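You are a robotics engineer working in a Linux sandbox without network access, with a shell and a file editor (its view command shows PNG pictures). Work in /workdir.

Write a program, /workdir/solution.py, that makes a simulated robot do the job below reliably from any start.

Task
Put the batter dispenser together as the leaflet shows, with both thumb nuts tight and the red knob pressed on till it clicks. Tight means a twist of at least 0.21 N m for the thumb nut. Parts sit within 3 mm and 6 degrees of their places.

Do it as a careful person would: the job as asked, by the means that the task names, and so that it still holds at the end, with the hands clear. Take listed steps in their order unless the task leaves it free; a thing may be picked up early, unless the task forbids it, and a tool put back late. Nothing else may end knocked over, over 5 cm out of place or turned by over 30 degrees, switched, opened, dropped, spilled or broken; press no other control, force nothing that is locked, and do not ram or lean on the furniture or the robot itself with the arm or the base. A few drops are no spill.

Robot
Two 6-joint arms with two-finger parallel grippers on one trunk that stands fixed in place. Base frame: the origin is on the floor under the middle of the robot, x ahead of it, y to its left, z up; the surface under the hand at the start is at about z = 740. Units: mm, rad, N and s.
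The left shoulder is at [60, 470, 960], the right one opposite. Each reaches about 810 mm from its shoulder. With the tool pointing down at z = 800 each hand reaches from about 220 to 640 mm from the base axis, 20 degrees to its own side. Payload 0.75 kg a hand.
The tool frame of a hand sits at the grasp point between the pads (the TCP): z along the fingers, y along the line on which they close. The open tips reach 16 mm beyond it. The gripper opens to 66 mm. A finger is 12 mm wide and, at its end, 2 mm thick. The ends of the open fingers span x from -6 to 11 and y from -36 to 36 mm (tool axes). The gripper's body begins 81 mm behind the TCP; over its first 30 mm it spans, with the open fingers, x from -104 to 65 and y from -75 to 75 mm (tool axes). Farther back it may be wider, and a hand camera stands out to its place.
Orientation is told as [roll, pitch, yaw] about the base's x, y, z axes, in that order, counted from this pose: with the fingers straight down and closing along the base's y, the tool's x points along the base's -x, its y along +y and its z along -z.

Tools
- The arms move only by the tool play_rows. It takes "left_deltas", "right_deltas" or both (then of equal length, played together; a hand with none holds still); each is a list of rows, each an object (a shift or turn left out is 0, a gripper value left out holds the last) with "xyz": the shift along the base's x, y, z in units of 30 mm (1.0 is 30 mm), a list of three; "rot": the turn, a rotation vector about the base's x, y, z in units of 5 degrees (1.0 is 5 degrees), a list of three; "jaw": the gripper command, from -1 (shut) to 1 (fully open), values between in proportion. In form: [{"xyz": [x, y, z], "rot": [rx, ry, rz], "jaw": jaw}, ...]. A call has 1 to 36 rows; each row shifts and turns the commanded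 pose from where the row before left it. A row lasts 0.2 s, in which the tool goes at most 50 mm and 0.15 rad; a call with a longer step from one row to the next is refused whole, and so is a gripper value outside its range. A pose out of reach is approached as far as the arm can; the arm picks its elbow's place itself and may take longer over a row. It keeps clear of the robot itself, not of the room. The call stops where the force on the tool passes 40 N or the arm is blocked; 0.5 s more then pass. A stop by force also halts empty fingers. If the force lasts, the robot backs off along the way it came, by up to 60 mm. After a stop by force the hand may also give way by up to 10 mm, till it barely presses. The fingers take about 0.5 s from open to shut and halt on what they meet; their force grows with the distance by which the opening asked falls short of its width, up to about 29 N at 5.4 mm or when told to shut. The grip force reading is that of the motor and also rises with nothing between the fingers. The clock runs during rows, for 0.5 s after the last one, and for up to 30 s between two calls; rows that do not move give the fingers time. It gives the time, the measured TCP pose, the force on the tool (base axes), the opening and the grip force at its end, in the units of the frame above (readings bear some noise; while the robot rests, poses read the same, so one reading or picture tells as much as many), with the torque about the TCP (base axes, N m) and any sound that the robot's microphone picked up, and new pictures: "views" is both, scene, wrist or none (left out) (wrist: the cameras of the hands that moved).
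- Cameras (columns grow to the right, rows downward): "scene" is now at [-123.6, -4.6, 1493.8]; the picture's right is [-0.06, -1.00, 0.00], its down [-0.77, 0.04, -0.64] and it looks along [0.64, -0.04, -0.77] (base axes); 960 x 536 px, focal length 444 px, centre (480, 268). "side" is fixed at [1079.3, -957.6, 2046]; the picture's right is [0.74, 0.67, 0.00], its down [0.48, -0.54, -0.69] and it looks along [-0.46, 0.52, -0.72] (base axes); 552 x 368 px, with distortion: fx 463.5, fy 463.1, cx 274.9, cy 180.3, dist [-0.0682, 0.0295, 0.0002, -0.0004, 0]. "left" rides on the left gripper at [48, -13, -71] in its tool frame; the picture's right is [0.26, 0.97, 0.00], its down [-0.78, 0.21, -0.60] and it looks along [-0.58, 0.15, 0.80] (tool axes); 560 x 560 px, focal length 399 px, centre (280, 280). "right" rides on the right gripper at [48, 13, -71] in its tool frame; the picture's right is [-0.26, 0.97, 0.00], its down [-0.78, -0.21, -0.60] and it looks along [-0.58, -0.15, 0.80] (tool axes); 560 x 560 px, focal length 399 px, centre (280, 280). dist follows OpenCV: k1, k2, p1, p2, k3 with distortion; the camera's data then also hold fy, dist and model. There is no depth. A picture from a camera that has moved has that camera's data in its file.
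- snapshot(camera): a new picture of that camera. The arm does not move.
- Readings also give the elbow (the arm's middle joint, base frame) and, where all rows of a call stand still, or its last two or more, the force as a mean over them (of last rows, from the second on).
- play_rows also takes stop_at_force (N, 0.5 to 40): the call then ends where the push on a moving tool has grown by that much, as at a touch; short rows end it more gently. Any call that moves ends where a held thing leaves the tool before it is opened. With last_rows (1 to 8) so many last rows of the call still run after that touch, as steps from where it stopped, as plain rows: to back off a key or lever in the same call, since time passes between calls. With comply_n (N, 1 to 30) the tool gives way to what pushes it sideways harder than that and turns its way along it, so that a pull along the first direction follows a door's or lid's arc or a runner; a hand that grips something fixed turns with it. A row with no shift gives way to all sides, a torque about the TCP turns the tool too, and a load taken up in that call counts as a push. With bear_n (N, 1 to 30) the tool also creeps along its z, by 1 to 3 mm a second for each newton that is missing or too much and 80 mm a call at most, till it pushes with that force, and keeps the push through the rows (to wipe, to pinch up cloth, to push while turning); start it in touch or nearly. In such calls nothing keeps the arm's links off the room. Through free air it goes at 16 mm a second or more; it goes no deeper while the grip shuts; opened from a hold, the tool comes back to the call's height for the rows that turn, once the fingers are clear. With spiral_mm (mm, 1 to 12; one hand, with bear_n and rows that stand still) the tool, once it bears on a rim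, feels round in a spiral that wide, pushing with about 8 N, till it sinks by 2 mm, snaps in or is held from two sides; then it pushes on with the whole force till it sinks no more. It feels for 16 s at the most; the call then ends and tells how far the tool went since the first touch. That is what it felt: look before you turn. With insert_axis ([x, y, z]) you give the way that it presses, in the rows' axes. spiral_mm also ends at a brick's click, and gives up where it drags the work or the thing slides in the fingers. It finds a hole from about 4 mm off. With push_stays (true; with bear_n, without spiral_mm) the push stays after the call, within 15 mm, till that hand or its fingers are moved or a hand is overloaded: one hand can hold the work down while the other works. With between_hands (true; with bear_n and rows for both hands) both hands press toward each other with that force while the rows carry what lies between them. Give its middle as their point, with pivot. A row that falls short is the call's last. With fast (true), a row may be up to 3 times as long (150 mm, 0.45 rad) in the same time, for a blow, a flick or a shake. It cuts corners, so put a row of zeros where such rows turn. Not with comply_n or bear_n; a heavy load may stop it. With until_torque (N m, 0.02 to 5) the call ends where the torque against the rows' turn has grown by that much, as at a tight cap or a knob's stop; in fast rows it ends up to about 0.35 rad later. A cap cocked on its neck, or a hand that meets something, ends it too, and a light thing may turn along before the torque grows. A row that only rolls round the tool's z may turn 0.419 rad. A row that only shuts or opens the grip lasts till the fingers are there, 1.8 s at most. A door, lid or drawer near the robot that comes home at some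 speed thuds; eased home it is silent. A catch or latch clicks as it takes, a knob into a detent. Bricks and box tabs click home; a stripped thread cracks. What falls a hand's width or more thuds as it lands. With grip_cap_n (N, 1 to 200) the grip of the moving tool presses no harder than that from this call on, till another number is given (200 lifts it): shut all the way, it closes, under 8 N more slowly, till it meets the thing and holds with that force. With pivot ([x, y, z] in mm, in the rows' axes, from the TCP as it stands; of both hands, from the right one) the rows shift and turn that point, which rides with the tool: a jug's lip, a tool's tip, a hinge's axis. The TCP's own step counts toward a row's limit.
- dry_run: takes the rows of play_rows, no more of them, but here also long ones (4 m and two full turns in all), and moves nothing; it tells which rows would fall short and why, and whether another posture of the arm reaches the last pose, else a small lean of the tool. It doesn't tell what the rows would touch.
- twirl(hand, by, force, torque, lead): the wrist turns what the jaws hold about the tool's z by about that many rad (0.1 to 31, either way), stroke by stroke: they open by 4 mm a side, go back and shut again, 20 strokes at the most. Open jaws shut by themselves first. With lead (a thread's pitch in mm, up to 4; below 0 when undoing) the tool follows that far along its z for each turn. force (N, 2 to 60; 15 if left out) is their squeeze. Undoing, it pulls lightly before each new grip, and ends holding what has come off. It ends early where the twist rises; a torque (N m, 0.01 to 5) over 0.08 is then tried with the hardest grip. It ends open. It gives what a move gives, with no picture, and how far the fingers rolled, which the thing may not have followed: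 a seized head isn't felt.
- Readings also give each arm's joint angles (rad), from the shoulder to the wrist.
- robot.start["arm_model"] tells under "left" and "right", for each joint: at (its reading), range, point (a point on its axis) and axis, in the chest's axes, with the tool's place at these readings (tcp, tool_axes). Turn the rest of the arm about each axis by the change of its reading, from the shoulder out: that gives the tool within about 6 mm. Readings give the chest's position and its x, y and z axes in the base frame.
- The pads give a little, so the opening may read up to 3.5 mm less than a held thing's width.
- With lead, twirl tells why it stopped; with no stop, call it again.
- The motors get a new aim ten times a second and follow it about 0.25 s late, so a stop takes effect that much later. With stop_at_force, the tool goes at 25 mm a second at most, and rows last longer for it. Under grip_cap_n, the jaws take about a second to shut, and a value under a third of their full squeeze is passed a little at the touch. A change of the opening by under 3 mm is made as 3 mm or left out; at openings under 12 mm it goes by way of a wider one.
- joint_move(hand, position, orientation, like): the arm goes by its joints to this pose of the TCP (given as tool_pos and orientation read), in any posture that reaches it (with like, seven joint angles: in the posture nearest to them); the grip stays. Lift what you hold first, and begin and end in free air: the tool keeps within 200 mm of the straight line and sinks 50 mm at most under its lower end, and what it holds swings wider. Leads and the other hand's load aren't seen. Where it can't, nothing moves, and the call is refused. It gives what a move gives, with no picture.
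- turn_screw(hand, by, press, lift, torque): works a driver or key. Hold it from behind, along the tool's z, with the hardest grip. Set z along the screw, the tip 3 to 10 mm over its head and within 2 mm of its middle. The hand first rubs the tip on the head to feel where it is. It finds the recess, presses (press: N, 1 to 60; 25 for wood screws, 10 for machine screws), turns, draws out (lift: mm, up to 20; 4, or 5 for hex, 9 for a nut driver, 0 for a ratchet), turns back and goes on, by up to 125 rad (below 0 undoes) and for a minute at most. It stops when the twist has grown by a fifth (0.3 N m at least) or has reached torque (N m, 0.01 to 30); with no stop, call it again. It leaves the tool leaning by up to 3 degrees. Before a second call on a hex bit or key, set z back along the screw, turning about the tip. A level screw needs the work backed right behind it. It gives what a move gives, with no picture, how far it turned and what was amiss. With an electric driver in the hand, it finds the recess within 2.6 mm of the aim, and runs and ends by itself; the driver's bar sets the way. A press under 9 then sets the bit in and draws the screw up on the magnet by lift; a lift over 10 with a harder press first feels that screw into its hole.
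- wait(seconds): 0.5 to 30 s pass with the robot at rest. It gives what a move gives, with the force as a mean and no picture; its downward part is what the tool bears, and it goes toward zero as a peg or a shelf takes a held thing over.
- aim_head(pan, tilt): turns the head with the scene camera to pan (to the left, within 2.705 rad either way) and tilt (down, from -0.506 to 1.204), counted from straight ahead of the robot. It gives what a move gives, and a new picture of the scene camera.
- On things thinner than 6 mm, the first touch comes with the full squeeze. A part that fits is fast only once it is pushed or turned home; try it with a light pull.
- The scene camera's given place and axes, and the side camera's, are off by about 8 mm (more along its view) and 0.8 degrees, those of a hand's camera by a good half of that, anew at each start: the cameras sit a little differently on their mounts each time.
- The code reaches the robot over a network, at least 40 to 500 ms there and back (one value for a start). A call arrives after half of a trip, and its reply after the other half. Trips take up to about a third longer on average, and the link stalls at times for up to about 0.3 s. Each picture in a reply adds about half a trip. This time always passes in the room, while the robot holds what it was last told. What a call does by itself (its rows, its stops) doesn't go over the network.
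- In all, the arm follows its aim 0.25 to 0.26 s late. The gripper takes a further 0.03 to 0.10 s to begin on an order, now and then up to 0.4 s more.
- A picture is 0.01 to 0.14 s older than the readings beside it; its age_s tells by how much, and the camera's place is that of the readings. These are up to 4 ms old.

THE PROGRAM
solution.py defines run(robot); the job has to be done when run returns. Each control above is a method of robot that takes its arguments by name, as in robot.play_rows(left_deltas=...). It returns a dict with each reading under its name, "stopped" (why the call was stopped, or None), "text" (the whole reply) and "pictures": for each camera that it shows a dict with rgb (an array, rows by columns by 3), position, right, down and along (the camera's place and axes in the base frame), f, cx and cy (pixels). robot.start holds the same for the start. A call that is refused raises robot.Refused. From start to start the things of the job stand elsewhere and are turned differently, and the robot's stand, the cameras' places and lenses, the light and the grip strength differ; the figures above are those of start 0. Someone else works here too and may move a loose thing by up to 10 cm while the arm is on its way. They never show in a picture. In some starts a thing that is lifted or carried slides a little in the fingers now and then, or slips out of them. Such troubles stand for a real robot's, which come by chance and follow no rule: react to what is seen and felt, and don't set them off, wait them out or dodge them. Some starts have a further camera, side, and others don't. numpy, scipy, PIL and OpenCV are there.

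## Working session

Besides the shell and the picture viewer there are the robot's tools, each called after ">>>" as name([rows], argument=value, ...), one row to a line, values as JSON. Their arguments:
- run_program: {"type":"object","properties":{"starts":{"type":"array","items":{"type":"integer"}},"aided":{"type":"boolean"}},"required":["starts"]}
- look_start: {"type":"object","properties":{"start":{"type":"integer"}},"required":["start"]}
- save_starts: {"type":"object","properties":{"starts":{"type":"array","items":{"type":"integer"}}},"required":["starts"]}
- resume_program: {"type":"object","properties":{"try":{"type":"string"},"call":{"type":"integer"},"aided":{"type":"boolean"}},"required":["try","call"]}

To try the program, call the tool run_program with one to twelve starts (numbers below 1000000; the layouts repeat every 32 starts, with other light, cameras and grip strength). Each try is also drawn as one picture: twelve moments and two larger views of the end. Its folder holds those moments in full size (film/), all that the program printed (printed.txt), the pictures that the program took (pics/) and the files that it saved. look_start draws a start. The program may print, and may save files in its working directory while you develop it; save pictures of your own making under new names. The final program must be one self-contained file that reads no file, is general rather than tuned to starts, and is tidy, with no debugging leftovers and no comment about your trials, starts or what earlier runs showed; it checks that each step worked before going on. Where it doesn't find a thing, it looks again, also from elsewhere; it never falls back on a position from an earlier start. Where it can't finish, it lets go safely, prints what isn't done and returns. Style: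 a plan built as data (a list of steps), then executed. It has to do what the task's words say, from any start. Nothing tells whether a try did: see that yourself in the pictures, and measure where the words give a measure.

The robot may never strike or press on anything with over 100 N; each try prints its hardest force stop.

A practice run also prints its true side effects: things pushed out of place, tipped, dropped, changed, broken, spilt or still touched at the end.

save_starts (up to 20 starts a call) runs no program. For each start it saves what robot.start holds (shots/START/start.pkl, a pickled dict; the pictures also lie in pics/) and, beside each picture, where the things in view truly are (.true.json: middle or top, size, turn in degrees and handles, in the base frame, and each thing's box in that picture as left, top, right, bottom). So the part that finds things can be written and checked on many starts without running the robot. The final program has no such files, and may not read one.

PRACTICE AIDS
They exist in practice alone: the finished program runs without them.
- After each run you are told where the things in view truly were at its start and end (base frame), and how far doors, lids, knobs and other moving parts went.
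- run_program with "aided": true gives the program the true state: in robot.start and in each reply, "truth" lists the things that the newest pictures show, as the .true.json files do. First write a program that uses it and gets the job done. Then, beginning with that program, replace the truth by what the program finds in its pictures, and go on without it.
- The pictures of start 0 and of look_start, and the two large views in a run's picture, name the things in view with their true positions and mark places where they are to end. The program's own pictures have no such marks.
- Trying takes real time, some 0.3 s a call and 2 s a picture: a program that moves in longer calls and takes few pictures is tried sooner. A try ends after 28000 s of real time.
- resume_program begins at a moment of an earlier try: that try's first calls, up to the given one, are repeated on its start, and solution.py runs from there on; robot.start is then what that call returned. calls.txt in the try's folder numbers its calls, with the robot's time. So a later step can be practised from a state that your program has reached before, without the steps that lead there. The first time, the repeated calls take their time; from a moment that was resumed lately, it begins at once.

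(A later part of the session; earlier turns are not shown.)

```bash
cd /workdir; cat src/40_arm.py src/50_room.py
```

```text
# ---------------------------------------------------------------- moving an arm

class Arm:
    """One arm, moved to true poses in spite of its errors, sag and friction.

    `error` holds the joints' zero errors (degrees), the nudge of the camera on its mount and that
    of the shoulder, six values each. `aim` is the command that the joints are held to. How far they
    trail it is learnt on the way, in `lag`: each joint's friction (6) and sag (6). `doubt` is the covariance
    of these, of the aim's error as a nudge of the tool (6) and of what else each joint is off by (6).
    """

    ERROR_SPREAD = np.array([0.7, 0.5, 0.5, 2.3, 2.3, 2.5, 3.2, 3.2, 3.2, 0.3, 0.3, 0.3, 1, 1, 1, 0.15, 0.15, 0.01])

    def __init__(self, bench, name):
        self.bench, self.name, self.links = bench, name, Links(bench.reply, name)
        self.error, self.stand = np.zeros(18), np.eye(4)
        self.lag = np.array([3, 13, 6.5, 2, 2.5, 3, -20, -6, 0, -7, -3, -13])
        self.doubt = np.diag(np.r_[1.5, 3, 2, 1, 1, 1, [5] * 6, [0] * 6, [2] * 6] ** 2)
        self.restart()

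    @property
    def other(self):
        return next(arm for arm in self.bench.arms if arm is not self)

    @property
    def q(self):
        return self.links.read(self.bench.reply)

    @property
    def tool(self):
        return self.place(self.q)

    @property
    def opening(self):
        return float(self.reading("gripper_width"))

    def reading(self, what):
        return np.array(self.bench.reply[f"{self.name}_{what}"])

    @property
    def root(self):
        return self.stand @ nudge(frame(self.links.shoulder), self.error[12:]) @ frame(-self.links.shoulder)

    @property
    def rest(self):
        """Where the tool waits, out of the other arm's way."""
        side = np.sign(self.links.shoulder[1])
        return self.stand @ frame([290, 410 * side, 1030], pointing(-15 * side, 10))

    def place(self, q):
        """The tool's true pose at these joint readings."""
        return self.root @ self.links.pose(q + np.radians(self.error[:6]))

    def camera(self, q, mount):
        return self.place(q) @ nudge(mount, self.error[6:12])

    def joints(self, T):
        return self.links.joints(inverse(self.root) @ T) - np.radians(self.error[:6])

    def trailing(self, q, way):
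        """The matrix that takes the values told in `doubt` to the joints' lag (mrad) when they come to q by `way`."""
        T, elbow, wrist, fore = self.links.chain(q)
        shoulder, level, R = self.links.shoulder, about(2, q[0])[:, 1], T[:3, :3]
        axes = np.array([UP, level, level, fore[:, 2], (fore @ about(2, q[3]))[:, 1], R[:, 2]])
        levers = T[:3, 3] - np.array([shoulder, shoulder, elbow, wrist, wrist, wrist])
        back = np.linalg.inv(np.vstack([np.cross(axes, levers).T, axes.T]))
        links, sag = [unit(elbow - shoulder), fore[:, 2], R[:, 2]], np.zeros((6, 6))
        for k, (joint, link) in enumerate([(1, 0), (1, 1), (1, 2), (2, 1), (2, 2), (3, 2)]):
            sag[joint, k] = -np.cross(axes[joint], links[link])[2]
        return np.c_[np.diag(way), sag, 1000 * back[:, :3], back[:, 3:] @ R, np.eye(6)]

    def aim_for(self, q, way):
        return q + self.trailing(q, way)[:, :12] @ self.lag / 1000

    def play(self, path, opening=None, pressing=False, **options):
        """Runs along a path of joint readings; tells whether it got to the end unstopped."""
        start = last = self.q
        aims, way = [self.aim], np.zeros(6)
        for q in path:
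            moves = abs(q - last) > 8e-4
            way, last = np.where(moves, np.sign(q - last), way), np.where(moves, q, last)
            aims.append(np.where(moves, self.aim_for(q, way), aims[-1]))
        peak = aims[-1]
        aims += [peak, peak, peak - 0.8 * way * self.lag[:6] / 1000]
        self.aim = aims[-1]
        if not self.send(self.links.pose(aims), opening, options):
            self.restart()
            return False
        moved = norm(self.q - start)
        self.doubt += np.diag(np.r_[[0] * 12, [0.1 + 0.5 * moved] * 3, [0] * 3, [0.3 + 3 * moved] * 6] ** 2)
        if not pressing and way.any():
            self.learn(peak, way)
        return True

    def learn(self, aim, way):
        """Betters `lag` and `aim` by where the joints have got to on their `way` to an aim, as a Kalman filter does."""
        every = self.trailing(self.q, way)
        H = every[way != 0]
        gain = self.doubt @ H.T @ np.linalg.inv(H @ self.doubt @ H.T + 2 ** 2 * np.eye(len(H)))
        change = gain @ (1000 * (aim - self.aim_for(self.q, way)))[way != 0]
        self.lag, self.aim = self.lag + change[:12], self.aim - every[:, 12:] @ change[12:] / 1000
        self.lag[:6] = np.clip(self.lag[:6], 0.5, 20)
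        self.doubt -= gain @ H @ self.doubt

    def send(self, poses, opening, options):
        """Commands the moves from each pose to the next, a row each where that will do; tells whether all were made."""
        rows = []
        for a, b in zip(poses, poses[1:]):
            step = gap(b, a) / np.repeat([30, 5], 3)
            count = int(max(norm(step[:3]), norm(step[3:])) / 1.6) + 1
            rows += [{"xyz": list(step[:3] / count), "rot": list(step[3:] / count)} for _ in range(count)]
        if opening is not None:
            rows[0]["jaw"] = opening / 33 - 1
        for first in range(0, len(rows), 36):
            reply = self.bench.call("play_rows", **{self.name + "_deltas": rows[first:first + 36]}, **options)
            if reply["stopped"] or "out of reach" in reply["text"]:
                return False
        return True

    def restart(self):
        """At the start, and after a stop, the arm is held about where it is."""
        self.aim = self.aim_for(self.q, np.zeros(6))
        self.doubt[12:18, 12:18] += np.diag(np.array([2.5, 2.5, 3, 8, 8, 8]) ** 2)

    def follow(self, waypoints, step=30.0, **options):
        """Runs through joint waypoints in rows of `step` mm, easing to rest at the last."""
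        waypoints = np.vstack([self.q, waypoints])
        marks = np.linspace(0, len(waypoints) - 1, 12 * (len(waypoints) - 1) + 1)
        fine = np.array([np.interp(marks, np.arange(len(waypoints)), q) for q in waypoints.T]).T
        poses = self.links.pose(fine)
        turns = Rotation.from_matrix(poses[1:, :3, :3] @ np.swapaxes(poses[:-1, :3, :3], 1, 2)).magnitude()
        far = np.r_[0, np.cumsum(np.maximum(norm(np.diff(poses[:, :3, 3], axis=0), axis=1), 300 * turns))]
        left = [0.0]
        while left[-1] < far[-1]:
            left.append(left[-1] + min(step, 1.5 + left[-1]))
        path = np.array([np.interp(far[-1] - np.array(left[-2::-1] or left), far, q) for q in fine.T]).T
        return self.play(path, **options)

    def line(self, start, end):
        """Joint readings along the straight way between two tool poses."""
        way = gap(end, start)
        count = int(max(norm(way[:3]) / 15, norm(way[3:]) / 4)) + 1
        return self.joints(np.array([nudge(start, way * (i + 1) / count) for i in range(count)]))

    def slide(self, T, step=20.0, **options):
        path = self.line(self.tool, T)
        if self.links.room(path).min() < -0.06:
            raise Trouble(f"the {self.name} arm does not reach")
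        return self.follow(path, step, **options)

    def settle(self, T, within=0.6, tries=4):
        """Goes to T in free air and corrects what friction leaves."""
        for _ in range(tries):
            miss = gap(self.tool, T)
            if max(norm(miss[:2]), abs(miss[2]) / 2, norm(miss[3:])) < within:
                return
            self.slide(T)

    def grip(self, opening, force=200):
        """Opens or shuts the fingers; gives the opening that they come to."""
        rows = [{"jaw": opening / 33 - 1}] + [{}] * (2 if force == 200 else 6)
        self.bench.call("play_rows", **{self.name + "_deltas": rows}, grip_cap_n=force)
        return self.opening

    def look(self):
        self.bench.call("snapshot", camera=self.name)
        return View(self.bench.reply, self)


class Bench:
    """The robot, its latest readings and its two arms."""

    def __init__(self, robot):
        self.robot, self.reply, self.sounds = robot, dict(robot.start), []
        self.arms = [Arm(self, name) for name in HANDS]
        for arm in self.arms:
            arm.first_view = View(self.reply, arm)

    def call(self, control, **arguments):
        try:
            reply = getattr(self.robot, control)(**arguments)
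        except self.robot.Refused as refusal:
            raise Trouble(f"the robot refused: {refusal}") from refusal
        self.reply = {**self.reply, "stopped": None, **reply}
        if reply.get("heard"):
            self.sounds.append(reply["heard"])
            note("HEARD", reply["heard"])
        return self.reply
# ---------------------------------------------------------------- keeping clear of things

LEVERS = np.array([550, 550, 400, 250, 250, 120])
GUARD = 14  # the robot itself keeps its arms about this far apart
ROAMING = np.array([[-1.9, -0.7, 0.55, -1.6, 0.4, -2.7], [1.9, 1.1, 2.35, 1.6, 2.0, 2.7]])
RETREATS = [(40, 0), (20, 50), (90, 0), (60, 60), (150, 0), (0, 110), (120, 100)]


def hand_balls(opening):
    """The hand as balls (x, y, z, radius) in the tool's frame."""
    finger = [(1, 1, 14.5, 1.5), (6.5, 1, 14.5, 1.5), (0.5, 2, 9, 2.5), (8, 2, 9, 2.5), (0, 3, 2, 3.5), (9.5, 3, 2, 3.5)]
    for z, radius in [(-7, 5.5), (-18, 8), (-31, 11), (-46, 14), (-65, 17)]:
        finger += [(x, radius * 0.95, z, radius) for x in (0.06 * z, 10 - 0.13 * z)]
    finger = np.array(finger, float) + [0, opening / 2, 0, 0]
    rail = grid([-18, 18], np.linspace(-58, 58, 5), [-98], [24])
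    back = grid([-52, -82], [-8, 8], [-112], [28])
    camera = grid([48], [-13, 13], [-82], [22])
    wrist = [(-50, 0, -135, 32), (0, -25, -135, 38), (0, 25, -135, 38), (0, 0, -170, 42), (0, 0, -200, 42)]
    return np.vstack([finger, finger * [1, -1, 1, 1], rail, back, camera, wrist])


def arm_balls(arm, q, opening, held=None):
    """Centres and radii of the balls that fill an arm, and the thing in its hand, at joint readings q."""
    tool, elbow, wrist, _ = arm.links.chain(q + np.radians(arm.error[:6]))
    balls = hand_balls(opening)
    if held is not None:
        balls = np.vstack([balls, np.insert(carry(held[1], held[0].corners), 3, 2, 1)])
    share = np.linspace(0, 0.85, 7)[:, None]
    fore = elbow[..., None, :] * (1 - share) + wrist[..., None, :] * share
    centres = np.concatenate([carry(tool, balls[:, :3]), fore], -2)
    return carry(arm.root, centres), np.r_[balls[:, 3], [40] * 7]


class Clutter:
    """Everything that an arm must not touch."""

    def __init__(self, points, other_arm):
        self.tree, self.other_arm = cKDTree(points), other_arm

    def gaps(self, arm, q, opening, held=None):
        """The arm's least gaps (mm, up to 30) to the things and to the other arm, for each row of joint readings."""
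        if len(q) > 200:
            return np.concatenate([self.gaps(arm, part, opening, held) for part in np.array_split(q, len(q) // 100)])
        centres, radii = arm_balls(arm, q, opening, held)
        near = np.full((2,) + centres.shape[:-1], np.inf)
        near[0] = np.minimum(self.tree.query(centres, distance_upper_bound=75)[0], centres[..., 2] - TABLE)
        if self.other_arm is not None:
            others, sizes = self.other_arm
            close = cKDTree(others).query(centres, distance_upper_bound=135)[0] < 135
            near[1, close] = (norm(centres[close][:, None] - others, axis=2) - sizes - GUARD * (sizes > 20)).min(1)
        return np.minimum(np.moveaxis((near - radii).min(-1), 0, -1), 30)

    def clearance(self, arm, q, opening, held=None):
        return self.gaps(arm, q, opening, held).min(-1)

    def route(self, arm, goal, opening, held, rng):
        """Joint waypoints that take the arm to `goal`, well clear of everything; None if there are none.

        A tree of free moves is grown from either end until the two meet.
        """
        roots = np.array([arm.q, goal])
        ends, at_ends = arm.place(roots), self.gaps(arm, roots, opening, held)
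        anchors = np.vstack([roots, arm.joints(arm.rest)])

        def reach(a, b, widening):
            """How far the arm is free from a toward b."""
            q = np.linspace(a, b, int(norm((b - a) * LEVERS) / 10) + 3)
            away = norm(arm.place(q)[:, None, :3, 3] - ends[:, :3, 3], axis=2)
            needed = np.minimum(16, (at_ends - 1.5 + widening * away[..., None]).min(1))
            tight = (self.gaps(arm, q, opening, held) < needed).any(1)
            return q[max(tight.argmax() - 2, 0)] if tight.any() else b

        def grow(tree, toward, widening):
            branch = min(tree, key=lambda way: norm((way[-1] - toward) * LEVERS) + 30 * len(way))
            end = reach(branch[-1], toward, widening)
            if end is toward or norm((end - branch[-1]) * LEVERS) > 15:
                tree.append(branch + [end])
                return tree[-1]
            return None

        trees = [[[root]] for root in roots]
        aims = [(0, goal)] + [(k, arm.joints(raised(ends[k], up) @ frame([0, 0, -back]))) for up, back in RETREATS for k in (0, 1)]
        for attempt in range(500):
            widening = 0.25 if attempt < 80 else 0.08 if attempt < 200 else 0
            if attempt < len(aims):
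                k, aim = aims[attempt]
            else:
                k, aim = attempt % 2, rng.dirichlet([0.5, 0.5, 0.4]) @ anchors + rng.normal([0, -0.2, 0.1, 0, 0, 0], 0.25)
                aim = np.clip(aim, *ROAMING)
            one = arm.links.room(aim) > -0.04 and grow(trees[k], aim, widening)
            two = one and grow(trees[1 - k], one[-1], widening)
            if two and two[-1] is one[-1]:
                way = (one + two[-2::-1])[::1 - 2 * k]
                kept = [0]
                while kept[-1] < len(way) - 1:
                    kept.append(next(j for j in range(len(way) - 1, kept[-1], -1)
                                     if j == kept[-1] + 1 or reach(way[kept[-1]], way[j], widening) is way[j]))
                return [way[i] for i in kept[1:]]
        return None
```

```bash
cd /workdir; cat src/55_kinds.py src/60_cell.py src/65_eyes.py
```

```text
# ---------------------------------------------------------------- the parts, and how they are held

PAD = np.array([4.0, 0.0, 8.0])
ROUND = np.arange(0, 360, 15)
LEANS = np.r_[np.arange(-40, 81, 10), np.arange(90, 301, 15)]


def holds(points, headings=ROUND, leans=LEANS, short=0.0):
    """Tool poses, in a part's frame, whose pads' middle is at one of its points, or `short` of it."""
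    points = [(0, 0, point) if np.isscalar(point) else point for point in points]
    return np.array([frame(point, pointing(heading, lean)) @ frame(-PAD - short * UP)
                     for point in points for heading in headings for lean in leans])


def rests(shape, ways):
    """Poses of a shape that lies on a level top, its middle over the origin.

    Each way is a roll about its x axis, and the step and the span of its headings.
    """
    turns = np.array([spin(heading) @ turn([roll, 0, 0]) for roll, step, span in ways for heading in range(0, span, step)])
    places = -turns @ shape.middle
    places[:, 2] = -(turns[:, 2] @ shape.skin.T).min(1)
    return frame(places, turns)


class Kind:
    """A sort of part: its shape, how it may be held, and the turns that leave it looking the same.

    `grips` are the good ones, those with the very fingertips, and those across its corners. It mostly lies
    in the `usual` ways (see rests), after a fall also in the `fallen` ones, and is set down in the `stable` ones.
    Between the pads it may sit askew by about `rock` degrees about the tool's x and z.
    """

    def __init__(self, shape, width, grips, usual, fallen, stable, turns=ROUND, flips=False, force=200, spare=14, rock=(1, 1)):
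        self.shape, self.width, self.force, self.rock, self.opening = shape, width, force, rock, min(66, width + spare)
        self.usual, self.fallen = rests(shape, usual), rests(shape, usual + fallen)
        self.stable = [rests(shape, [way]) for way in stable]
        self.turns = frame(R=spin(np.array(turns, float)))
        if flips:
            self.turns = np.vstack([self.turns, self.turns @ frame(2 * shape.middle, about(0, np.pi))])
        every, balls = np.vstack(grips), hand_balls(self.opening)
        free = (cKDTree(shape.skin).query(carry(every, balls[:, :3]))[0] - balls[:, 3]).min(1) > 1.5
        self.grips, self.costs = every[free], np.repeat([0, 1.5, 4][:len(grips)], [len(some) for some in grips])[free]


RIM = np.vstack([holds([spin(a) @ [54.2, 0, 96]], [a - 90, a + 90], LEANS[:13])
                 for a in np.outer([1, -1], np.arange(36, 145, 18)).flat])
ALONG_BAR = holds([(x, 0, 9) for x in (-40, -20, 0, 20, 40)], [0, 180])
ASKEW = np.vstack([frame(4 * UP, turn([roll, 0, 0])) @ raised(ALONG_BAR, -4) for roll in (-16, 16)])
UPRIGHT, UPENDED, LEANING, ON_SIDE, LAID = (0, 1, 1), (180, 1, 1), (22, 45, 360), (90, 15, 360), (90, 45, 360)
KINDS = {
    "base": Kind(BASE, 22, [holds([(SPAN, 0, 28)], [0], [0])], [(0, 4, 180)], [], [], [0, 180]),
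    "funnel": Kind(FUNNEL, 3, [RIM], [(0, 8, 180)], [(180, 8, 180), (57, 10, 360)], [(0, 45, 180), (180, 45, 180)],
                   [0, 180], spare=22, rock=(2.6, 2.6)),
    "bar": Kind(BAR, 26, [ALONG_BAR, raised(ALONG_BAR, 3), ASKEW], [(0, 4, 180), (28, 4, 360)], [(90, 4, 180)],
                [(0, 30, 180)], [0, 180], flips=True, spare=11, rock=(3.5, 1)),
    "post": Kind(POST, 12, [holds([75, 95, 115], ROUND[::6]), holds([75, 95], ROUND[::6], short=6)],
                 [(0, 30, 90)], [(90, 5, 360)], [(0, 45, 90), LAID], ROUND[::6], rock=(0.6, 0.6)),
    "rod": Kind(ROD, 8, [holds([108, 122])], [UPRIGHT], [(87, 6, 360)], [(87, 45, 360)]),
    "cup": Kind(CUP, 52, [holds([16])], [UPRIGHT, (12, 45, 360)], [UPENDED, ON_SIDE], [UPRIGHT, LAID], force=14),
    "knob": Kind(KNOB, 30, [holds([12]), holds([12], short=4)],
                 [UPRIGHT, LEANING, UPENDED, ON_SIDE], [(150, 45, 360)], [UPRIGHT, LAID]),
    "ring": Kind(RING, 27, [holds([12]), holds([10], short=4)],
                 [UPRIGHT, LEANING, (90, 15, 180)], [], [UPRIGHT, LAID], flips=True),
    "nut": Kind(NUT, 27, [holds([12]), holds([12], short=4)],
                [UPRIGHT, (36, 30, 360), UPENDED, ON_SIDE], [(158, 45, 360)], [UPRIGHT, LAID]),
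    "spring": Kind(SPRING, 15, [holds([20]), holds([17], short=5)],
                   [UPRIGHT, (90, 15, 180)], [(72, 20, 360)], [UPRIGHT, LAID], flips=True, force=14),
}
KIT = [["base"], ["funnel", "bar"], ["post", "post", "rod", "cup"], ["knob", "ring", "nut", "nut"], ["spring"]]


def loose_guess(shape, pose, shift, tilt, rise):
    """A guess for a thing lying about: good to `shift` mm, `rise` mm in height, and turns that move its ends by `tilt` mm."""
    offsets = (shape.corners - shape.middle) @ pose[:3, :3].T
    levers = np.sqrt((offsets ** 2).sum(1, keepdims=True) - offsets ** 2).max(0)
    return Guess(shape, pose, np.r_[shift, shift, rise, np.degrees(tilt / np.maximum(levers, 18))])


class Thing:
    """One part, and where it is: at `pose` in the room, at `pose` in the hand of `arm`, or not known.

    It was taken with `grip`, or found lying in `views`, or is mounted on its `host`.
    """

    def __init__(self, name):
        self.name, self.kind, self.shape = name, KINDS[name], KINDS[name].shape
        self.pose = self.arm = self.grip = self.host = self.last_seen = None
        self.views, self.score, self.in_view = [], 0, False

    @property
    def world(self):
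        return self.pose if self.arm is None else self.arm.tool @ self.pose

    @property
    def centre(self):
        return carry(self.world, self.kind.shape.middle)

    def guess(self, scale=1.0):
        """A guess at its pose that allows for `scale` times the usual straying."""
        if self.arm is not None:
            return self.held_guess(scale)
        if self.name == "base":
            return Guess(self.shape, self.pose, [scale, scale, 0.7, 0.15, 0.15, 0.4 * scale], (0, 0, 0))
        if self.name == "rod" and self.host:
            seated = raised(self.pose, carry(self.host.pose, ROD_SEAT)[2] - self.pose[2, 3])
            return Guess(self.shape, seated, [scale, scale, 0.8, scale, scale, 0.1], (0, 0, 12))
        return loose_guess(self.shape, self.pose, 2 * scale, scale, 1.5 if self.views or self.host else 1.5 * scale)

    def held_guess(self, scale):
        """It can slide and swivel between the pads, but these keep it centred and square."""
        (roll, twist), gripped = np.multiply(self.kind.rock, scale ** 0.5), self.pose @ self.grip
        spread = [scale, 0.7 * twist, scale, roll, 1.2 + 1.2 * scale, twist]
        guess = Guess(self.shape, self.pose, spread, carry(inverse(self.pose), PAD), self.arm)
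        squaring = np.degrees(np.cross(gripped[:3, 1], [0, 1, 0]))
        guess.first = guess.nudged(self.pose, np.r_[0, -carry(gripped, PAD)[1], 0, squaring])
        return guess

    def lose(self):
        self.last_seen, self.pose, self.arm, self.host, self.views = self.centre, None, None, None, []

# ---------------------------------------------------------------- the two arms at the workplace

def note(*words):
    pass


class Cell:
    """The arms, the things and the moves that are planned among them."""

    def __init__(self, robot):
        self.bench = Bench(robot)
        self.arms, self.things, self.rng = self.bench.arms, [], np.random.default_rng(0)
        self.fixtures, self.backdrop, self.doubted = unseen_points(), [], False

    def named(self, name):
        return next(thing for thing in self.things if thing.name == name)

    def held(self, arm):
        return next((thing for thing in self.things if thing.arm is arm), None)

    def load(self, arm):
        thing = self.held(arm)
        return thing and (thing.shape, thing.pose)

    def put(self, thing, pose):
        """Gives a thing a new pose; what is mounted on it goes along."""
        for rider in self.things:
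            if rider.host is thing:
                self.put(rider, pose @ inverse(thing.pose) @ rider.pose)
        thing.pose = pose

    def scenery(self, without=()):
        """Shapes and poses of the things whose places are known."""
        return [(t.shape, t.world) for t in self.things if t.pose is not None and t not in without]

    def screens(self, *without):
        """What may stand between a camera and the things left out."""
        return self.scenery(without) + self.backdrop

    def clutter(self, arm=None, without=(), more=()):
        """What is in an arm's way; with no arm named, the other one counts as parked."""
        platform = grid(np.arange(0, 190, 12), np.arange(-420, 420, 12), [835])
        shapes = self.scenery([*without, *(thing for thing in self.things if thing.arm)]) + list(more)
        points = [self.fixtures, carry(self.arms[0].stand, platform)] + [carry(pose, s.skin) for s, pose in shapes]
        balls = arm and arm_balls(arm.other, arm.other.q, arm.other.opening, self.load(arm.other))
        return Clutter(np.vstack(points), balls)

    def travel(self, arm, T, opening=None, alone=False):
        """Takes the tool to T by a free way; unless it is to move `alone`, the other arm makes room if it has to."""
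        goal = arm.joints(T)
        for attempt in range(3 if arm.links.room(goal) > -0.04 else 0):
            if attempt and not alone:
                self.park(arm.other)
            way = self.clutter(arm).route(arm, goal, max(arm.opening, opening or 0), self.load(arm), self.rng)
            if way is None and alone:
                break
            if way and all(arm.follow([stop], opening=opening) for stop in way):
                return
            note("STOPPED", arm.name, way is None, self.bench.reply["stopped"])
            if way and self.bench.reply["stopped"]:
                raise Trouble(f"the {arm.name} arm was stopped on its way")
        raise Trouble(f"the {arm.name} arm has no free way")

    def park(self, arm):
        """Takes an arm to its resting place, if it can get there."""
        if norm(gap(arm.tool, arm.rest)[:3]) > 30:
            with suppress(Trouble):
                self.travel(arm, arm.rest, alone=True)

    def make_way(self, arm, T):
        """Parks the other arm if the straight way to T passes close by it."""
        if self.clutter(arm).gaps(arm, arm.line(arm.tool, T), arm.opening + 12)[:, 1].min() < 10:
            self.park(arm.other)

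    def strain(self, arm, poses, opening, clutter, rise, back=45):
        """How awkward each tool pose is to work at; infinite where it cannot be done.

        The tool must also be free `rise` above the pose and `back` behind it.
        """
        flat, which = np.unique(poses.reshape(-1, 16).round(3) + 0, axis=0, return_inverse=True)
        T = flat.reshape(-1, 4, 4)
        stages = [T, raised(T, rise / 2), raised(T, rise), T @ frame([0, 0, -back / 2]), T @ frame([0, 0, -back])]
        q = arm.joints(np.stack(stages, 1))
        room, cost = arm.links.room(q).min(1), np.full(len(T), np.inf)
        ok = (room > 0.02) & (T[:, 2, 2] < 0.2)
        if ok.any():
            clear = clutter.clearance(arm, q[ok], opening).min(1)
            lean = np.degrees(np.arccos(np.clip(-T[ok, 2, 2], -1, 1)))
            backward = np.degrees(np.arcsin(np.clip(T[ok, 2, 0], 0, 1)))
            cost[ok] = (np.where(clear > -1, 6 / np.maximum(clear, 1) + 3 * np.maximum(1 - clear, 0), np.inf)
                        + (lean / 45) ** 2 + backward / 30 + 8 * np.maximum(0.25 - room[ok], 0)
                        + 0.1 * q[ok, 0, 5] ** 2 + 0.3 * q[ok, 0, 3] ** 2)
        return cost[which].reshape(poses.shape[:-2])

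    def vantages(self, arm, points, apart=(), nearest=130):
        """The best tool poses for seeing the points, from another side than the eyes `apart`."""
        view, centre, other = arm.first_view, points.mean(0), arm.other
        heading, lean, far = grid(ROUND, [-20, 0, 15, 30, 45, 60, 75], nearest * 1.28 ** np.arange(5)).T
        aim = view.rays([280, 170]) @ view.tools[arm][:3, :3]
        R = pointing(heading, lean)
        T = frame(centre - far[:, None] * (R @ aim) - R @ view.mount[:3, 3], R)
        T = T[arm.links.room(arm.joints(T)) > 0.06]
        T = T[self.clutter(arm).clearance(arm, arm.joints(T), 66) > 24] if len(T) else T
        T = np.vstack([T, [arm.tool]]) if arm.opening > 60 else T
        if len(T) == 0:
            return []
        eyes = carry(T, view.mount[:3, 3])
        near = points + 14 * unit(eyes[:, None] - points)
        covered = hidden(near.reshape(-1, 3), np.repeat(eyes, len(points), 0), self.scenery(),
                         arm_balls(other, other.q, other.opening)).reshape(len(T), -1)
        seen = view.shows(view.project(carry(view.tools[arm] @ inverse(T), points)), 50) & ~covered
        ways = unit(eyes - centre)
        cost = (norm(eyes - centre, axis=1) / 150 + 4 * (1 - seen.mean(1)) + 3 * (ways[:, 2] - 0.7) ** 2
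                + 0.2 * norm(arm.joints(T) - arm.q, axis=1))
        for eye in apart:
            alike = ways @ unit(eye - centre)
            cost += 1.5 * alike ** 2 + 2 * (alike > 0.95)
        return [T[i] for i in np.argsort(cost)[:3] if seen[i].any()]

    def watch(self, arm, points, apart=(), nearest=130):
        """Points an empty hand's camera at the points; gives its view in a list, empty if there is none."""
        for T in self.vantages(arm, np.atleast_2d(points), apart, nearest):
            with suppress(Trouble):
                if norm(gap(T, arm.tool)) > 7 or arm.opening < 60:
                    self.travel(arm, T, 66, alone=True)
                return [arm.look()]
        return []

    def withdraw(self, arm):
        """Draws the hand straight away from whatever it is close to."""
        clutter, T, choices = self.clutter(arm), arm.tool, []
        for up, back in grid([0, 20, 45], [0, 25, 45, 70])[1:]:
            end = raised(T, up) @ frame([0, 0, -back])
            path = arm.line(T, end)
            if arm.links.room(path).min() > -0.04:
                clear = clutter.clearance(arm, path, arm.opening, self.load(arm))
                choices.append((3 * min(clear.min(), 4) + min(clear[-1], 18) - 0.05 * (up + back), len(choices), end))
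        if choices:
            arm.slide(max(choices)[2], 12)

# ---------------------------------------------------------------- finding things

# Poses of the left tool (x, y, z, heading, lean, roll), mirrored for the right, that between
# them show the whole table and work every joint through its range.
SURVEY = [(300, 300, 965, -10, 0, 0), (240, 300, 965, -75, -30, 0), (240, 360, 965, 60, -15, 60), (300, 120, 965, 105, -30, 0),
          (240, 120, 965, 0, 40, 0), (240, 0, 965, 30, 40, 0), (300, 60, 965, -20, 10, 0), (300, 0, 965, -75, -10, 0),
          (400, 140, 965, -50, 15, 0), (540, 240, 965, -90, -15, 0), (480, 120, 965, 60, -15, 0), (540, 240, 1000, 60, -15, 0),
          (540, 360, 965, -120, 40, 0), (540, 420, 965, -120, -15, 30), (300, 360, 965, -60, 40, 0)]
AREAS = grid([310, 510], [-270, -90, 90, 270], [TABLE])


class Eyes(Cell):
    """Finds out where things are."""

    def tour(self):
        """Views of the whole table from well above it, with each hand in turn."""
        views = []
        for arm in self.arms:
            self.park(arm.other)
            side = np.sign(arm.links.shoulder[1])
            for x, y, z, heading, lean, roll in SURVEY:
                T = frame([x, side * y, z], pointing(side * heading, lean) @ spin(side * roll))
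                with suppress(Trouble):
                    self.travel(arm, T, 66, alone=True)
                    views.append(arm.look())
        return views

    def survey(self, views):
        """Calibrates the arms by the views, and finds the workplace, whose frame is used from then on."""
        calibrate(views, self.arms)
        pose = sweep(WORKPLACE, np.eye(4), grid(np.arange(-100, 160, 6), np.arange(-200, 220, 6), [0]), views)
        workplace = fit(Guess(WORKPLACE, pose, [5, 5, 3, 0.5, 0.5, 1]), views)
        note("workplace", workplace.pose[:3, 3], workplace.score)
        if workplace.score < 0.5:
            raise Trouble("the workplace is not to be seen")
        for arm in self.arms:
            arm.stand = inverse(workplace.pose) @ arm.stand
        for view in views:
            view.locate()
        leaflet = sweep(LEAFLET, LEAFLET_POSE, grid([0], np.arange(-140, 120, 2), [0]), views)
        self.fixtures, self.backdrop = fixture_points(leaflet[1, 3] - 214), [(LEAFLET, leaflet)]
        note("leaflet", leaflet[1, 3])

    def table_spots(self, fallen):
        """Where a loose thing's middle may be: on the table, a board or the rack, and after a fall on the base."""
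        spots = grid(np.arange(228, 670, 4), np.arange(-376, 344, 4))
        spots = spots[(spots[:, 0] < 590) | (spots[:, 1] < self.backdrop[0][1][1, 3] - 210)]
        rack = spots[(abs(spots - RACK[:2]) < [34, 44]).all(1)]
        spots = np.vstack([np.c_[spots, ground(spots)], np.insert(rack, 2, RACK[2], 1)])
        for base in (thing for thing in self.things if thing.name == "base" and thing.pose is not None):
            on_base = (abs(carry(inverse(base.pose), spots)[:, :2]) < [94, 54]).all(1)
            spots[on_base, 2] = TABLE + 14
            spots = spots[~on_base | fallen]
        for shape, pose in self.scenery():
            spots = spots[cKDTree(carry(pose, shape.skin)).query(spots + 11 * UP, distance_upper_bound=9)[0] > 9]
        return spots

    def overlaps(self, guess):
        """Whether a guess is where a known thing is."""
        points = carry(guess.pose, guess.shape.corners)
        return any((cKDTree(carry(pose, shape.skin)).query(points)[0] < 4.5).mean() > 0.4 for shape, pose in self.scenery())

    def candidates(self, kind, views, spots, fallen):
        """Fitted guesses, each with its views, at the few spots where a kind of part seems to lie."""
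        shape, rests, others = kind.shape, kind.fallen if fallen else kind.usual, self.screens()
        spots = spots[(spots[:, :2] % (8 if shape.radius > 90 else 4) == 0).all(1)]
        if len(spots) == 0 or not views:
            return
        scores, ways = scan(shape, rests, spots, views, others, 2 + shape.radius / 50), rests[:, 2, 2].round(2)
        for way in np.unique(ways):
            best = scores[ways == way].max(0)
            for _ in range(6):
                spot = best.argmax()
                if best[spot] < max(0.35, 0.68 * scores.max()):
                    break
                best[norm(spots - spots[spot], axis=1) < 20] = 0
                rest = rests[ways == way][scores[ways == way, spot].argmax()]
                guess = loose_guess(shape, frame(spots[spot]) @ rest, 2.5, 3.5, 1.8)
                near = best_views(views, guess, others, 5)
                yield fit(guess, near, others), near
                note("   maybe", [n for n in KINDS if KINDS[n] is kind][0], scores[ways == way, spot].max(), guess.score, guess.seen, show(guess.pose @ guess.pivot))

    def find(self, things, views, spots, fallen=False):
        """Seeks the things at the spots, and gives a pose to each that the views show."""
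        found = [pair for kind in dict.fromkeys(t.kind for t in things) for pair in self.candidates(kind, views, spots, fallen)]
        for guess, near in sorted(found, key=lambda pair: -pair[0].score - 0.03 * pair[0].pose[2, 2]):
            thing = next((thing for thing in things if thing.pose is None and thing.kind.shape is guess.shape), None)
            if thing and guess.score > 0.5 and not self.overlaps(guess) and (thing.name != "spring" or ribbed(guess, near)):
                thing.pose, thing.views, thing.score = guess.pose, near, guess.score
                note("found", thing.name, guess.score, show(guess.pose @ guess.pivot))

    def look_round(self, centre, nearest):
        """Views of a place from three sides, by whichever hands are empty."""
        views = []
        for arm in sorted(self.arms, key=lambda arm: norm(arm.rest[:3, 3] - centre)):
            if not self.held(arm) and len(views) < 3:
                self.park(arm.other)
                for _ in range(3 - len(views)):
                    views += self.watch(arm, centre, [view.eye for view in views], nearest)
        return views

    def seek(self, thing, centre, radius, nearest):
        """Looks at a place anew; tells whether the thing lies within `radius` of it."""
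        views, thing.pose = self.look_round(centre, nearest), None
        spots = self.table_spots(True)
        self.find([thing], views, spots[norm((spots - centre)[:, :2], axis=1) < radius], True)
        note("sought", thing.name, centre, len(views), thing.pose is not None)
        return thing.pose is not None

    def inspect(self, thing):
        """Tells whether a thing is also to be seen from close by where it seems to be."""
        thing.last_seen = thing.centre
        return self.seek(thing, thing.centre, 20, 120 + 1.2 * thing.kind.shape.radius)

    def locate(self, thing):
        """Seeks a lost thing, first where it was last seen and then ever farther from there."""
        if thing.pose is None:
            start = [] if thing.last_seen is None else [np.r_[thing.last_seen[:2], TABLE]]
            areas = start + sorted(AREAS, key=lambda area: sum(norm(area - place) for place in start))
            if not any(self.seek(thing, area, 150, 240) and self.inspect(thing) for area in areas):
                raise Trouble(f"the {thing.name} is nowhere to be seen")

    def take_stock(self):
        """Finds the workplace and every part on it."""
        self.things, views = [], self.tour()
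        self.survey(views)
        for names in KIT:
            self.things += [Thing(name) for name in names]
            self.find(self.things[-len(names):], views, self.table_spots(False))
        for thing in self.things:
            if thing.pose is not None and thing.score < 0.72 and thing.shape.radius < 40:
                self.inspect(thing)
        for thing in self.things:
            self.locate(thing)

    def refit(self, thing, views, scales=(1, 4, 10), good=0.35, enough=0.85):
        """Fits a thing to the views, searching ever wider while the fit is not good `enough`; tells whether it was seen."""
        best = None
        for scale in scales:
            guess = fit(thing.guess(scale), views, self.screens(thing))
            if best is None or guess.merit > best.merit + 0.05 * best.seen + 3:
                best = guess
            if best.score > enough - 0.05 * scale:
                break
        if best.score > good:
            self.put(thing, best.pose)
        note("refit", thing.name, best.spread[0], best.moved, best.score, best.seen)
        thing.in_view = best.seen > 40
        return best.score > good

    def agree(self, views, near):
        """Puts the base where the first view shows it `near` a point, and shifts the other views till they do the same.

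        This takes out the few mm by which the two arms' reckonings differ.
        """
        base, shifts = self.named("base"), {}
        for view in views:
            guess = Guess(base.shape, base.pose, [3, 3, 3, 0.3, 0.3, 0.6], carry(inverse(base.pose), near))
            if fit(guess, [view], self.screens(base)).merit > 6:
                shifts[view] = guess.moved[:3]
            note("   agree", view.arm.name, guess.moved[:3], guess.score, guess.seen)
        own = shifts.pop(views[0], np.zeros(3))
        self.put(base, frame(own) @ base.pose)
        for view in views[1:] if shifts else []:
            view.move(np.r_[own - shifts.get(view, np.mean(list(shifts.values()), 0)), 0, 0, 0])

    def confirm(self, thing, view):
        """Makes sure from a new view that a loose thing is still where it was, and betters its pose."""
        before = thing.pose
        if not self.refit(thing, [view], (1, 3), 0.45):
            thing.lose()
            raise Trouble(f"the {thing.name} is no longer where it was")
        alone, thing.pose = thing.guess(), before
        both = fit(thing.guess(), thing.views[-3:] + [view], self.screens(thing))
        agrees = judge(both, [view], self.screens(thing)) > judge(alone, [view], self.screens(thing)) - 0.15
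        thing.pose, thing.views = (both.pose, thing.views + [view]) if agrees else (alone.pose, [view])
```

```bash
cd /workdir; grep -n "" runs/035_start50/notes.txt | sed -n '/DONE stand the valve/,/TROUBLE/p' | cut -c1-190 | head -90
```

```text
212:[257] DONE stand the valve rod in the funnel
213:[257] carry spring left 1.81 [ 0.51 -0.89 28.89] 20.0
214:[261] refit spring 2.0 [-0.72 -0.04 -0.71  0.6  -0.28  0.  ] 0.74 349
215:[265] gripped spring 13.8 [-0.62  0.04 -1.28  0.12  0.07  0.01]
216:[267] refit spring 1.7 [-0.8  -0.18  1.6   0.06 -1.77 -0.02] 0.64 133
217:[269] refit spring 1.7 [-0.16  0.29  1.63 -0.13 -2.14  0.02] 0.69 134
218:[275]    agree left [-1.02 -0.81 -0.92] 0.7 66
219:[275]    agree right [-0.39  0.75 -0.36] 0.74 108
220:[275] refit base 1.0 [ 0.03  0.06  0.    0.03 -0.01 -0.11] 0.77 174
221:[275] refit rod 1.0 [ 0.12  0.24 -0.16  0.23 -0.09 -0.  ] 0.67 292
222:[275] refit spring 1.0 [ 0.12  0.16  0.03 -0.28  1.2   0.07] 0.54 415
223:[275]   lined [-0.07  0.08  0.12  0.01 -0.04  0.  ] [ 0.08  0.09 -0.12 -0.29  0.07  0.08]
224:[277] hover [ 0.61 -0.08  4.01  0.06 -0.2   0.03]
225:[278] peck [-0.09  0.33 -2.79  0.12 -0.08 -0.03] [-3.8  6.  -2.6]
226:[279] peck [ 1.29 -2.4  -2.57 -0.6  -0.45 -0.06] [ 3.8 -4.9  5.1]
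227:[280] scrub [-0.55  0.21 -3.21 -0.07 -0.11 -0.15] [-7.7  8.4 -2.4]
228:[286]    agree left [ 0.08 -0.14  0.06] 0.6 67
229:[286]    agree right [0.55 1.77 0.51] 0.7 98
230:[286]    agree right [0.6  0.71 0.27] 0.71 167
231:[286] refit base 1.0 [ 0.04  0.06  0.    0.02 -0.01 -0.05] 0.72 336
232:[286] refit rod 1.0 [ 0.04 -0.03 -0.17  0.08  0.04 -0.  ] 0.67 400
233:[286] refit spring 1.0 [-0.66  0.29  1.49 -0.27  1.64  0.07] 0.51 599
234:[286]   lined [-0.18  0.29  0.37  0.24  0.04  0.  ] [ 0.31  0.5  -0.01 -0.08 -1.75 -0.03]
235:[291] hover [ 0.58 -0.7   4.76 -0.21 -0.11  0.04]
236:[292] peck [-0.03 -0.5  -4.01 -0.25 -0.05 -0.05] [-2.   0.7  0.1]
237:[293] peck [ 0.61 -0.44 -4.22 -0.39 -0.26  0.17] [-1.8  3.5  1. ]
238:[301]    agree left [ 0.25 -0.24  0.43] 0.7 33
239:[301]    agree right [1.39 1.15 0.23] 0.7 125
240:[301]    agree right [0.95 1.47 0.48] 0.61 88
241:[301] refit base 1.0 [-0.1  -0.    0.   -0.    0.03  0.01] 0.73 245
242:[301] refit rod 4.0 [ 0.31 -1.21  0.79  5.19  4.25  0.  ] 0.69 359
243:[301] refit spring 1.7 [-0.6  -0.36  1.68  0.44  1.96 -0.1 ] 0.36 472
244:[301]   lined [-0.06 -0.03  0.71  0.02  0.25  0.  ] [-0.2  -0.19  0.37  0.48  0.27 -0.14]
245:[301] sits spring True [-10.32  12.8    5.42   0.97   1.97  -0.14]
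246:[308]    agree left [ 0.92 -2.27  0.15] 0.39 23
247:[308]    agree right [ 1.71  0.38 -0.78] 0.52 76
248:[308]    agree right [ 3.39 -1.42 -0.02] 0.53 129
249:[308] refit base 1.0 [ 0.17 -0.12  0.12  0.    0.02  0.04] 0.52 226
250:[308] refit rod 4.0 [ 2.11 -4.51  0.14  2.23  3.1   0.  ] 0.5 327
251:[308] refit spring 1.7 [-1.07 -0.4   2.88  0.05 -3.35  0.05] 0.35 529
252:[308] sits spring False [-9.27 10.03  6.72  0.08 -0.07 -0.03]
253:[314]    agree left [ 0.54 -2.06  0.17] 0.37 22
254:[314]    agree right [ 0.8  -0.35  1.12] 0.48 124
255:[314]    agree right [ 2.47  0.77 -0.64] 0.69 95
256:[314] refit base 1.0 [-0.14  0.04 -0.01  0.01  0.03  0.09] 0.57 238
257:[314] refit rod 4.0 [ 4.86 -2.62  0.21  5.39  3.13 -0.01] 0.53 276
258:[314] refit spring 1.7 [ 0.34 -0.66 -0.34 -0.03 -0.75  0.12] 0.44 450
259:[314]   lined [ 0.08 -0.09  0.42  0.01  0.03  0.  ] [-0.22 -0.47  0.37  0.07  0.33  0.04]
260:[314] sits spring True [-12.58  14.58   7.1    0.31  -0.65  -0.19]
261:[316] TROUBLE the spring did not reach its seat
```

```bash
cd /workdir; cat tmp/see.py; cat tmp/cl.py; cat dev/tail.py
```

```text
"""python3 tmp/see.py RUN call[:thing[:radius]] ... : pictures with the believed state drawn in"""
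exec(open('/workdir/dev/o.py').read())
run=sorted(glob.glob(f'/workdir/runs/{sys.argv[1]}*'))[-1]; L=load(run); S,SH=pickle.load(open(run+'/states.pkl','rb'))
b=Bench(Dummy(dec(L[0]))) if 'left' in L[0]['pictures'] else None
if b is None:
    r=dec(L[0]); r['pictures']={**dec(L[1])['pictures'],**dec(L[2])['pictures']}; b=Bench(Dummy(r))
A={a.name:a for a in b.arms}; ims=[]
def shape(k): s=Shape(); vars(s).update(SH[k]); return s
for arg in sys.argv[2:]:
    w=arg.split(':'); lo,_,hi=w[0].partition('-')
    for i in range(int(lo),int(hi or lo)+1):
      for h in A:
        if h not in L[i]['pictures']: continue
        later=[s for s in S if s[0]>=i] or S[-1:]; st=[s for s in later if s[0]==later[0][0]][-1]
        for a,(e,s) in zip(b.arms,st[1]): a.error,a.stand=e,s
        v=View(dec(L[i]),A[h]); v.n=i
        T=[(n,shape(k),p,A.get(a)) for n,k,p,a in st[2]]; W=[(s,v.anchor(a)@p) for n,s,p,a in T]
        at=r=None
        if len(w)>1:
            c=[carry(P,s.middle if len(w)<4 else [0,0,float(w[3])]) for (n,*_),(s,P) in zip(T,W) if n==w[1]]
            c.sort(key=lambda p:norm(v.project(p)-[280,170])); at=c[0] if c else None; r=float(w[2]) if len(w)>2 else 50
        n=400; im=draw(v,[],at=at,r=r,n=n)
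        if at is None: M=np.array([[-560/n,0,559.5],[0,-560/n,559.5]])
        else:
            u=v.project(at); s=r*v.f/norm(v.eye-at); up=v.project(at+[0,0,5])-u; a=np.arctan2(up[0],-up[1]); co,sn=np.cos(a),np.sin(a); k=2*s/n
            M=np.array([[co*k,-sn*k,0],[sn*k,co*k,0]]); M[:,2]=u-M[:,:2]@[n/2,n/2]
        Mi=cv2.invertAffineTransform(M)
        for j,(nm,s,p,a) in enumerate(T):
            for u in Sight(v,Guess(s,p,[1]*6,arm=a),s.length/3.5,W[:j]+W[j+1:]).pixels(p)[0]: cv2.circle(im,tuple(np.round((Mi@[*u,1])*16).clip(-1e6,1e6).astype(int)),9,(0,255,0) if a else (255,0,255),-1,cv2.LINE_AA,4)
        ims.append(im)
sheet(ims,4 if len(ims)>6 or len(ims)==4 else 3 if len(ims)>2 else 2)
import pickle,numpy as np,sys
np.set_printoptions(suppress=True,precision=1,linewidth=220)
L=pickle.load(open(f'/workdir/runs/{sys.argv[1]}/log.pkl','rb'))
for c in range(int(sys.argv[2]),int(sys.argv[3])+1):
    r=L[c]; kw=r['kw']; h='left' if 'left_deltas' in kw or kw.get('camera')=='left' else 'right'
    rows=kw.get(h+'_deltas',[]); x=sum((np.array(w.get('xyz',[0,0,0]))*30 for w in rows),np.zeros(3)); t=sum((np.array(w.get('rot',[0,0,0]))*5 for w in rows),np.zeros(3))
    print(c,r['control'][:4],h[0],len(rows),x,t,[round(w['jaw']*33+33) for w in rows if 'jaw' in w],'->',np.array(r[h+'_tool_pos']),np.degrees(r[h+'_orientation']),r[h+'_gripper_width'],np.array(r[h+'_force']),str(r.get('stopped'))[:70], 'OUT' if 'out of reach' in r['text'] else '')


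import os, pickle, time, traceback, resource
np.set_printoptions(suppress=True,precision=2,linewidth=200)
START=int(os.getcwd().split('start')[-1].split('_')[0])
class Logged:
    def __init__(s,robot):
        s.robot=robot; s.Refused=robot.Refused; s.start=dict(robot.start); s.log=[]; s.count={}; s.keep(s.start,'start',{})
    def keep(s,r,name,kw):
        d={k:v for k,v in {**(s.log[-1] if name=='snapshot' else {}),**r}.items() if k!='pictures'}; d['control']=name; d['kw']=kw
        for c in r.get('pictures') or {}: s.count[c]=s.count.get(c,-1)+1
        d['pictures']={c:{k:(s.count[c] if k=='rgb' else v) for k,v in p.items()} for c,p in (r.get('pictures') or {}).items()}
        s.log.append(d)
    def __getattr__(s,name):
        def call(**kw):
            r=getattr(s.robot,name)(**kw); s.keep(r,name,kw); return r
        return call
def yaw_of(T):
    return np.degrees(np.arctan2(T[1, 0], T[0, 0]))
def show(T): return np.r_[T[:3,3],yaw_of(T),tilt_of(T)]
_run=run
def run(robot):
    global LOG,NOTES
    LOG=Logged(robot); NOTES=open('notes.txt','w',buffering=1)
    try: globals().get('experiment',_run)(LOG)
    except Exception: print(traceback.format_exc()[-1200:])
    finally:
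        pickle.dump(LOG.log,open('log.pkl','wb')); pickle.dump((STATES,{k:vars(s) for k,s in SHAPES.items()}),open('states.pkl','wb'))
        print('calls',len(LOG.log)-1,'cpu',round(time.process_time()),'MB',resource.getrusage(0).ru_maxrss//1024,'heard',CELLS[-1].bench.sounds)
STATES=[]; SHAPES={}; CELLS=[]
_init=Cell.__init__
def _hook(s,robot): _init(s,robot); CELLS.append(s)
Cell.__init__=_hook
def note(*w):
    print(f'[{len(LOG.log)-1}]',*[np.round(x,2) if isinstance(x,(float,np.floating)) else x for x in w],file=NOTES)
    c=CELLS[-1]
    for t in c.things: SHAPES.setdefault(id(t.shape),t.shape)
    STATES.append((len(LOG.log)-1,[(a.error.copy(),a.stand.copy()) for a in c.arms],[(t.name,id(t.shape),t.pose.copy(),t.arm and t.arm.name) for t in c.things if t.pose is not None]))
def tell(*names,cam='scene'):
    for t in LOG.snapshot(camera=cam).get('truth',[]):
        if any(n in t['name'] for n in names): note('   TRUE',t['name'],t['centre'],t['yaw'],t['tilt'],t['foot_top_z'])
```

```bash
cd /workdir; python3 tmp/see.py 035_start50 270-275:spring:45 281-286:spring:45 294-301:spring:45; python3 tmp/cl.py 035_start50 274 296 | cut -c1-200
```

```text
274 play r 22 [109.  332.9 -23.3] [ 37.1 -18.3  73.6] [66] -> [394.6 -83.6 996.3] [  1.7 -42.6  90.6] 65.6 [2.5 0.9 0. ] None 
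275 snap r 0 [0. 0. 0.] [0. 0. 0.] [] -> [394.6 -83.6 996.3] [  1.7 -42.6  90.6] 65.6 [2.5 0.9 0. ] None 
276 play l 6 [-0.7 -0.9 -6.1] [-0.9 -0.8 -0.3] [] -> [401.2  21.3 968.4] [ -0.6 -18.1 -42.7] 13.8 [ 2.1 -4.2 -1.2] None 
277 play l 5 [-0. -0. -7.] [0.4 0.2 0.1] [] -> [401.5  21.4 965.3] [ -0.3 -17.9 -42.7] 13.8 [ 3.1 -3.5  0.4] None 
278 play l 10 [-0.2 -0.3 -8.3] [-0.   0.1 -0.1] [] -> [400.8  21.7 958.5] [ -0.3 -17.8 -42.8] 13.8 [-3.8  6.  -2.6] None 
279 play l 8 [ 0.1 -0.1 -4. ] [ 0. -0. -0.] [] -> [402.2  19.7 958.4] [ -0.6 -18.5 -42.7] 13.8 [ 3.8 -4.9  5.1] None 
280 play l 34 [0.7 0.4 1.5] [ 0.1 -0.2  0.2] [] -> [400.4  21.9 958.4] [ -0.5 -18.  -42.7] 13.8 [-7.7  8.4 -2.4] None 
281 play l 6 [-0.5  0.9 14.3] [-0.2 -0.3 -0.2] [] -> [400.8  22.5 963.6] [ -0.2 -17.8 -43.1] 13.8 [ 2.2 -4.6 -2. ] None 
282 snap l 0 [0. 0. 0.] [0. 0. 0.] [] -> [400.8  22.5 963.6] [ -0.2 -17.8 -43.1] 13.8 [ 2.2 -4.6 -2. ] None 
283 snap r 0 [0. 0. 0.] [0. 0. 0.] [] -> [394.4 -83.3 997.1] [  1.5 -42.6  90.8] 65.6 [1.1 0.9 0. ] None 
284 play r 18 [-153.1  -38.3  108. ] [-32.1 -30.7 -18.6] [66] -> [ 242.7 -120.8 1108.7] [-29.5 -11.5  80.2] 65.6 [ 0.7  0.2 -0.8] None 
285 play r 21 [  4.1 153.6 -75.8] [ 43.  -13.7 -62.8] [66] -> [ 245.9   33.3 1028.4] [ -1.8 -47.1   0.2] 65.6 [ 1.1  4.  -0.2] None 
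286 snap r 0 [0. 0. 0.] [0. 0. 0.] [] -> [ 245.9   33.3 1028.4] [ -1.8 -47.1   0.2] 65.6 [ 1.1  4.  -0.2] None 
287 play l 5 [-1.  -1.4  2. ] [0.5 0.2 0.1] [] -> [398.7  21.8 970.9] [ -0.1 -17.7 -43.1] 13.8 [-5.1  6.6 -2.3] None 
288 play l 6 [ 0.8  0.  -5.1] [0.  0.1 0.1] [] -> [400.5  21.2 966.8] [ -0.2 -17.6 -42.8] 13.8 [-0.1  0.  -0.8] None 
289 play l 5 [-0.1  0.1 -0.5] [ 0.  0. -0.] [] -> [400.5  21.2 966.8] [ -0.2 -17.6 -42.8] 13.8 [ 1.2 -1.1  0.8] None 
290 play l 5 [-0.1  0.1 -0.5] [ 0.  0. -0.] [] -> [400.7  21.  966.8] [ -0.2 -17.7 -42.8] 13.8 [-2.2  1.2 -0.5] None 
291 play l 5 [-0.1  0.1 -0.5] [ 0.  0. -0.] [] -> [401.   20.7 966.8] [ -0.2 -17.8 -42.8] 13.8 [-2.2  3.4 -1. ] None 
292 play l 10 [ 0.   0.  -7.2] [-0.1 -0.1 -0. ] [] -> [400.5  21.  958.3] [ -0.3 -17.9 -42.8] 13.8 [-2.   0.7  0.1] None 
293 play l 7 [ 0.1 -0.1 -4.4] [0. 0. 0.] [] -> [401.   21.  957.7] [ -0.5 -18.1 -42.6] 13.5 [-1.8  3.5  1. ] None 
294 play l 24 [  0.6  -1.1 -46.6] [-0.  0. -0.] [] -> [399.6  23.  907.7] [ -0.2 -17.5 -42.9] 13.2 [-2.1  2.   0. ] None 
295 snap l 0 [0. 0. 0.] [0. 0. 0.] [] -> [399.6  23.  907.7] [ -0.2 -17.5 -42.9] 13.2 [-2.1  2.   0. ] None 
296 play r 9 [-36.1  -1.9  54.8] [ 0.2  0.2 -0.2] [66] -> [ 210.1   32.2 1081.1] [ -1.9 -47.3   0.1] 65.6 [ 1.2  1.  -2. ] None 
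```

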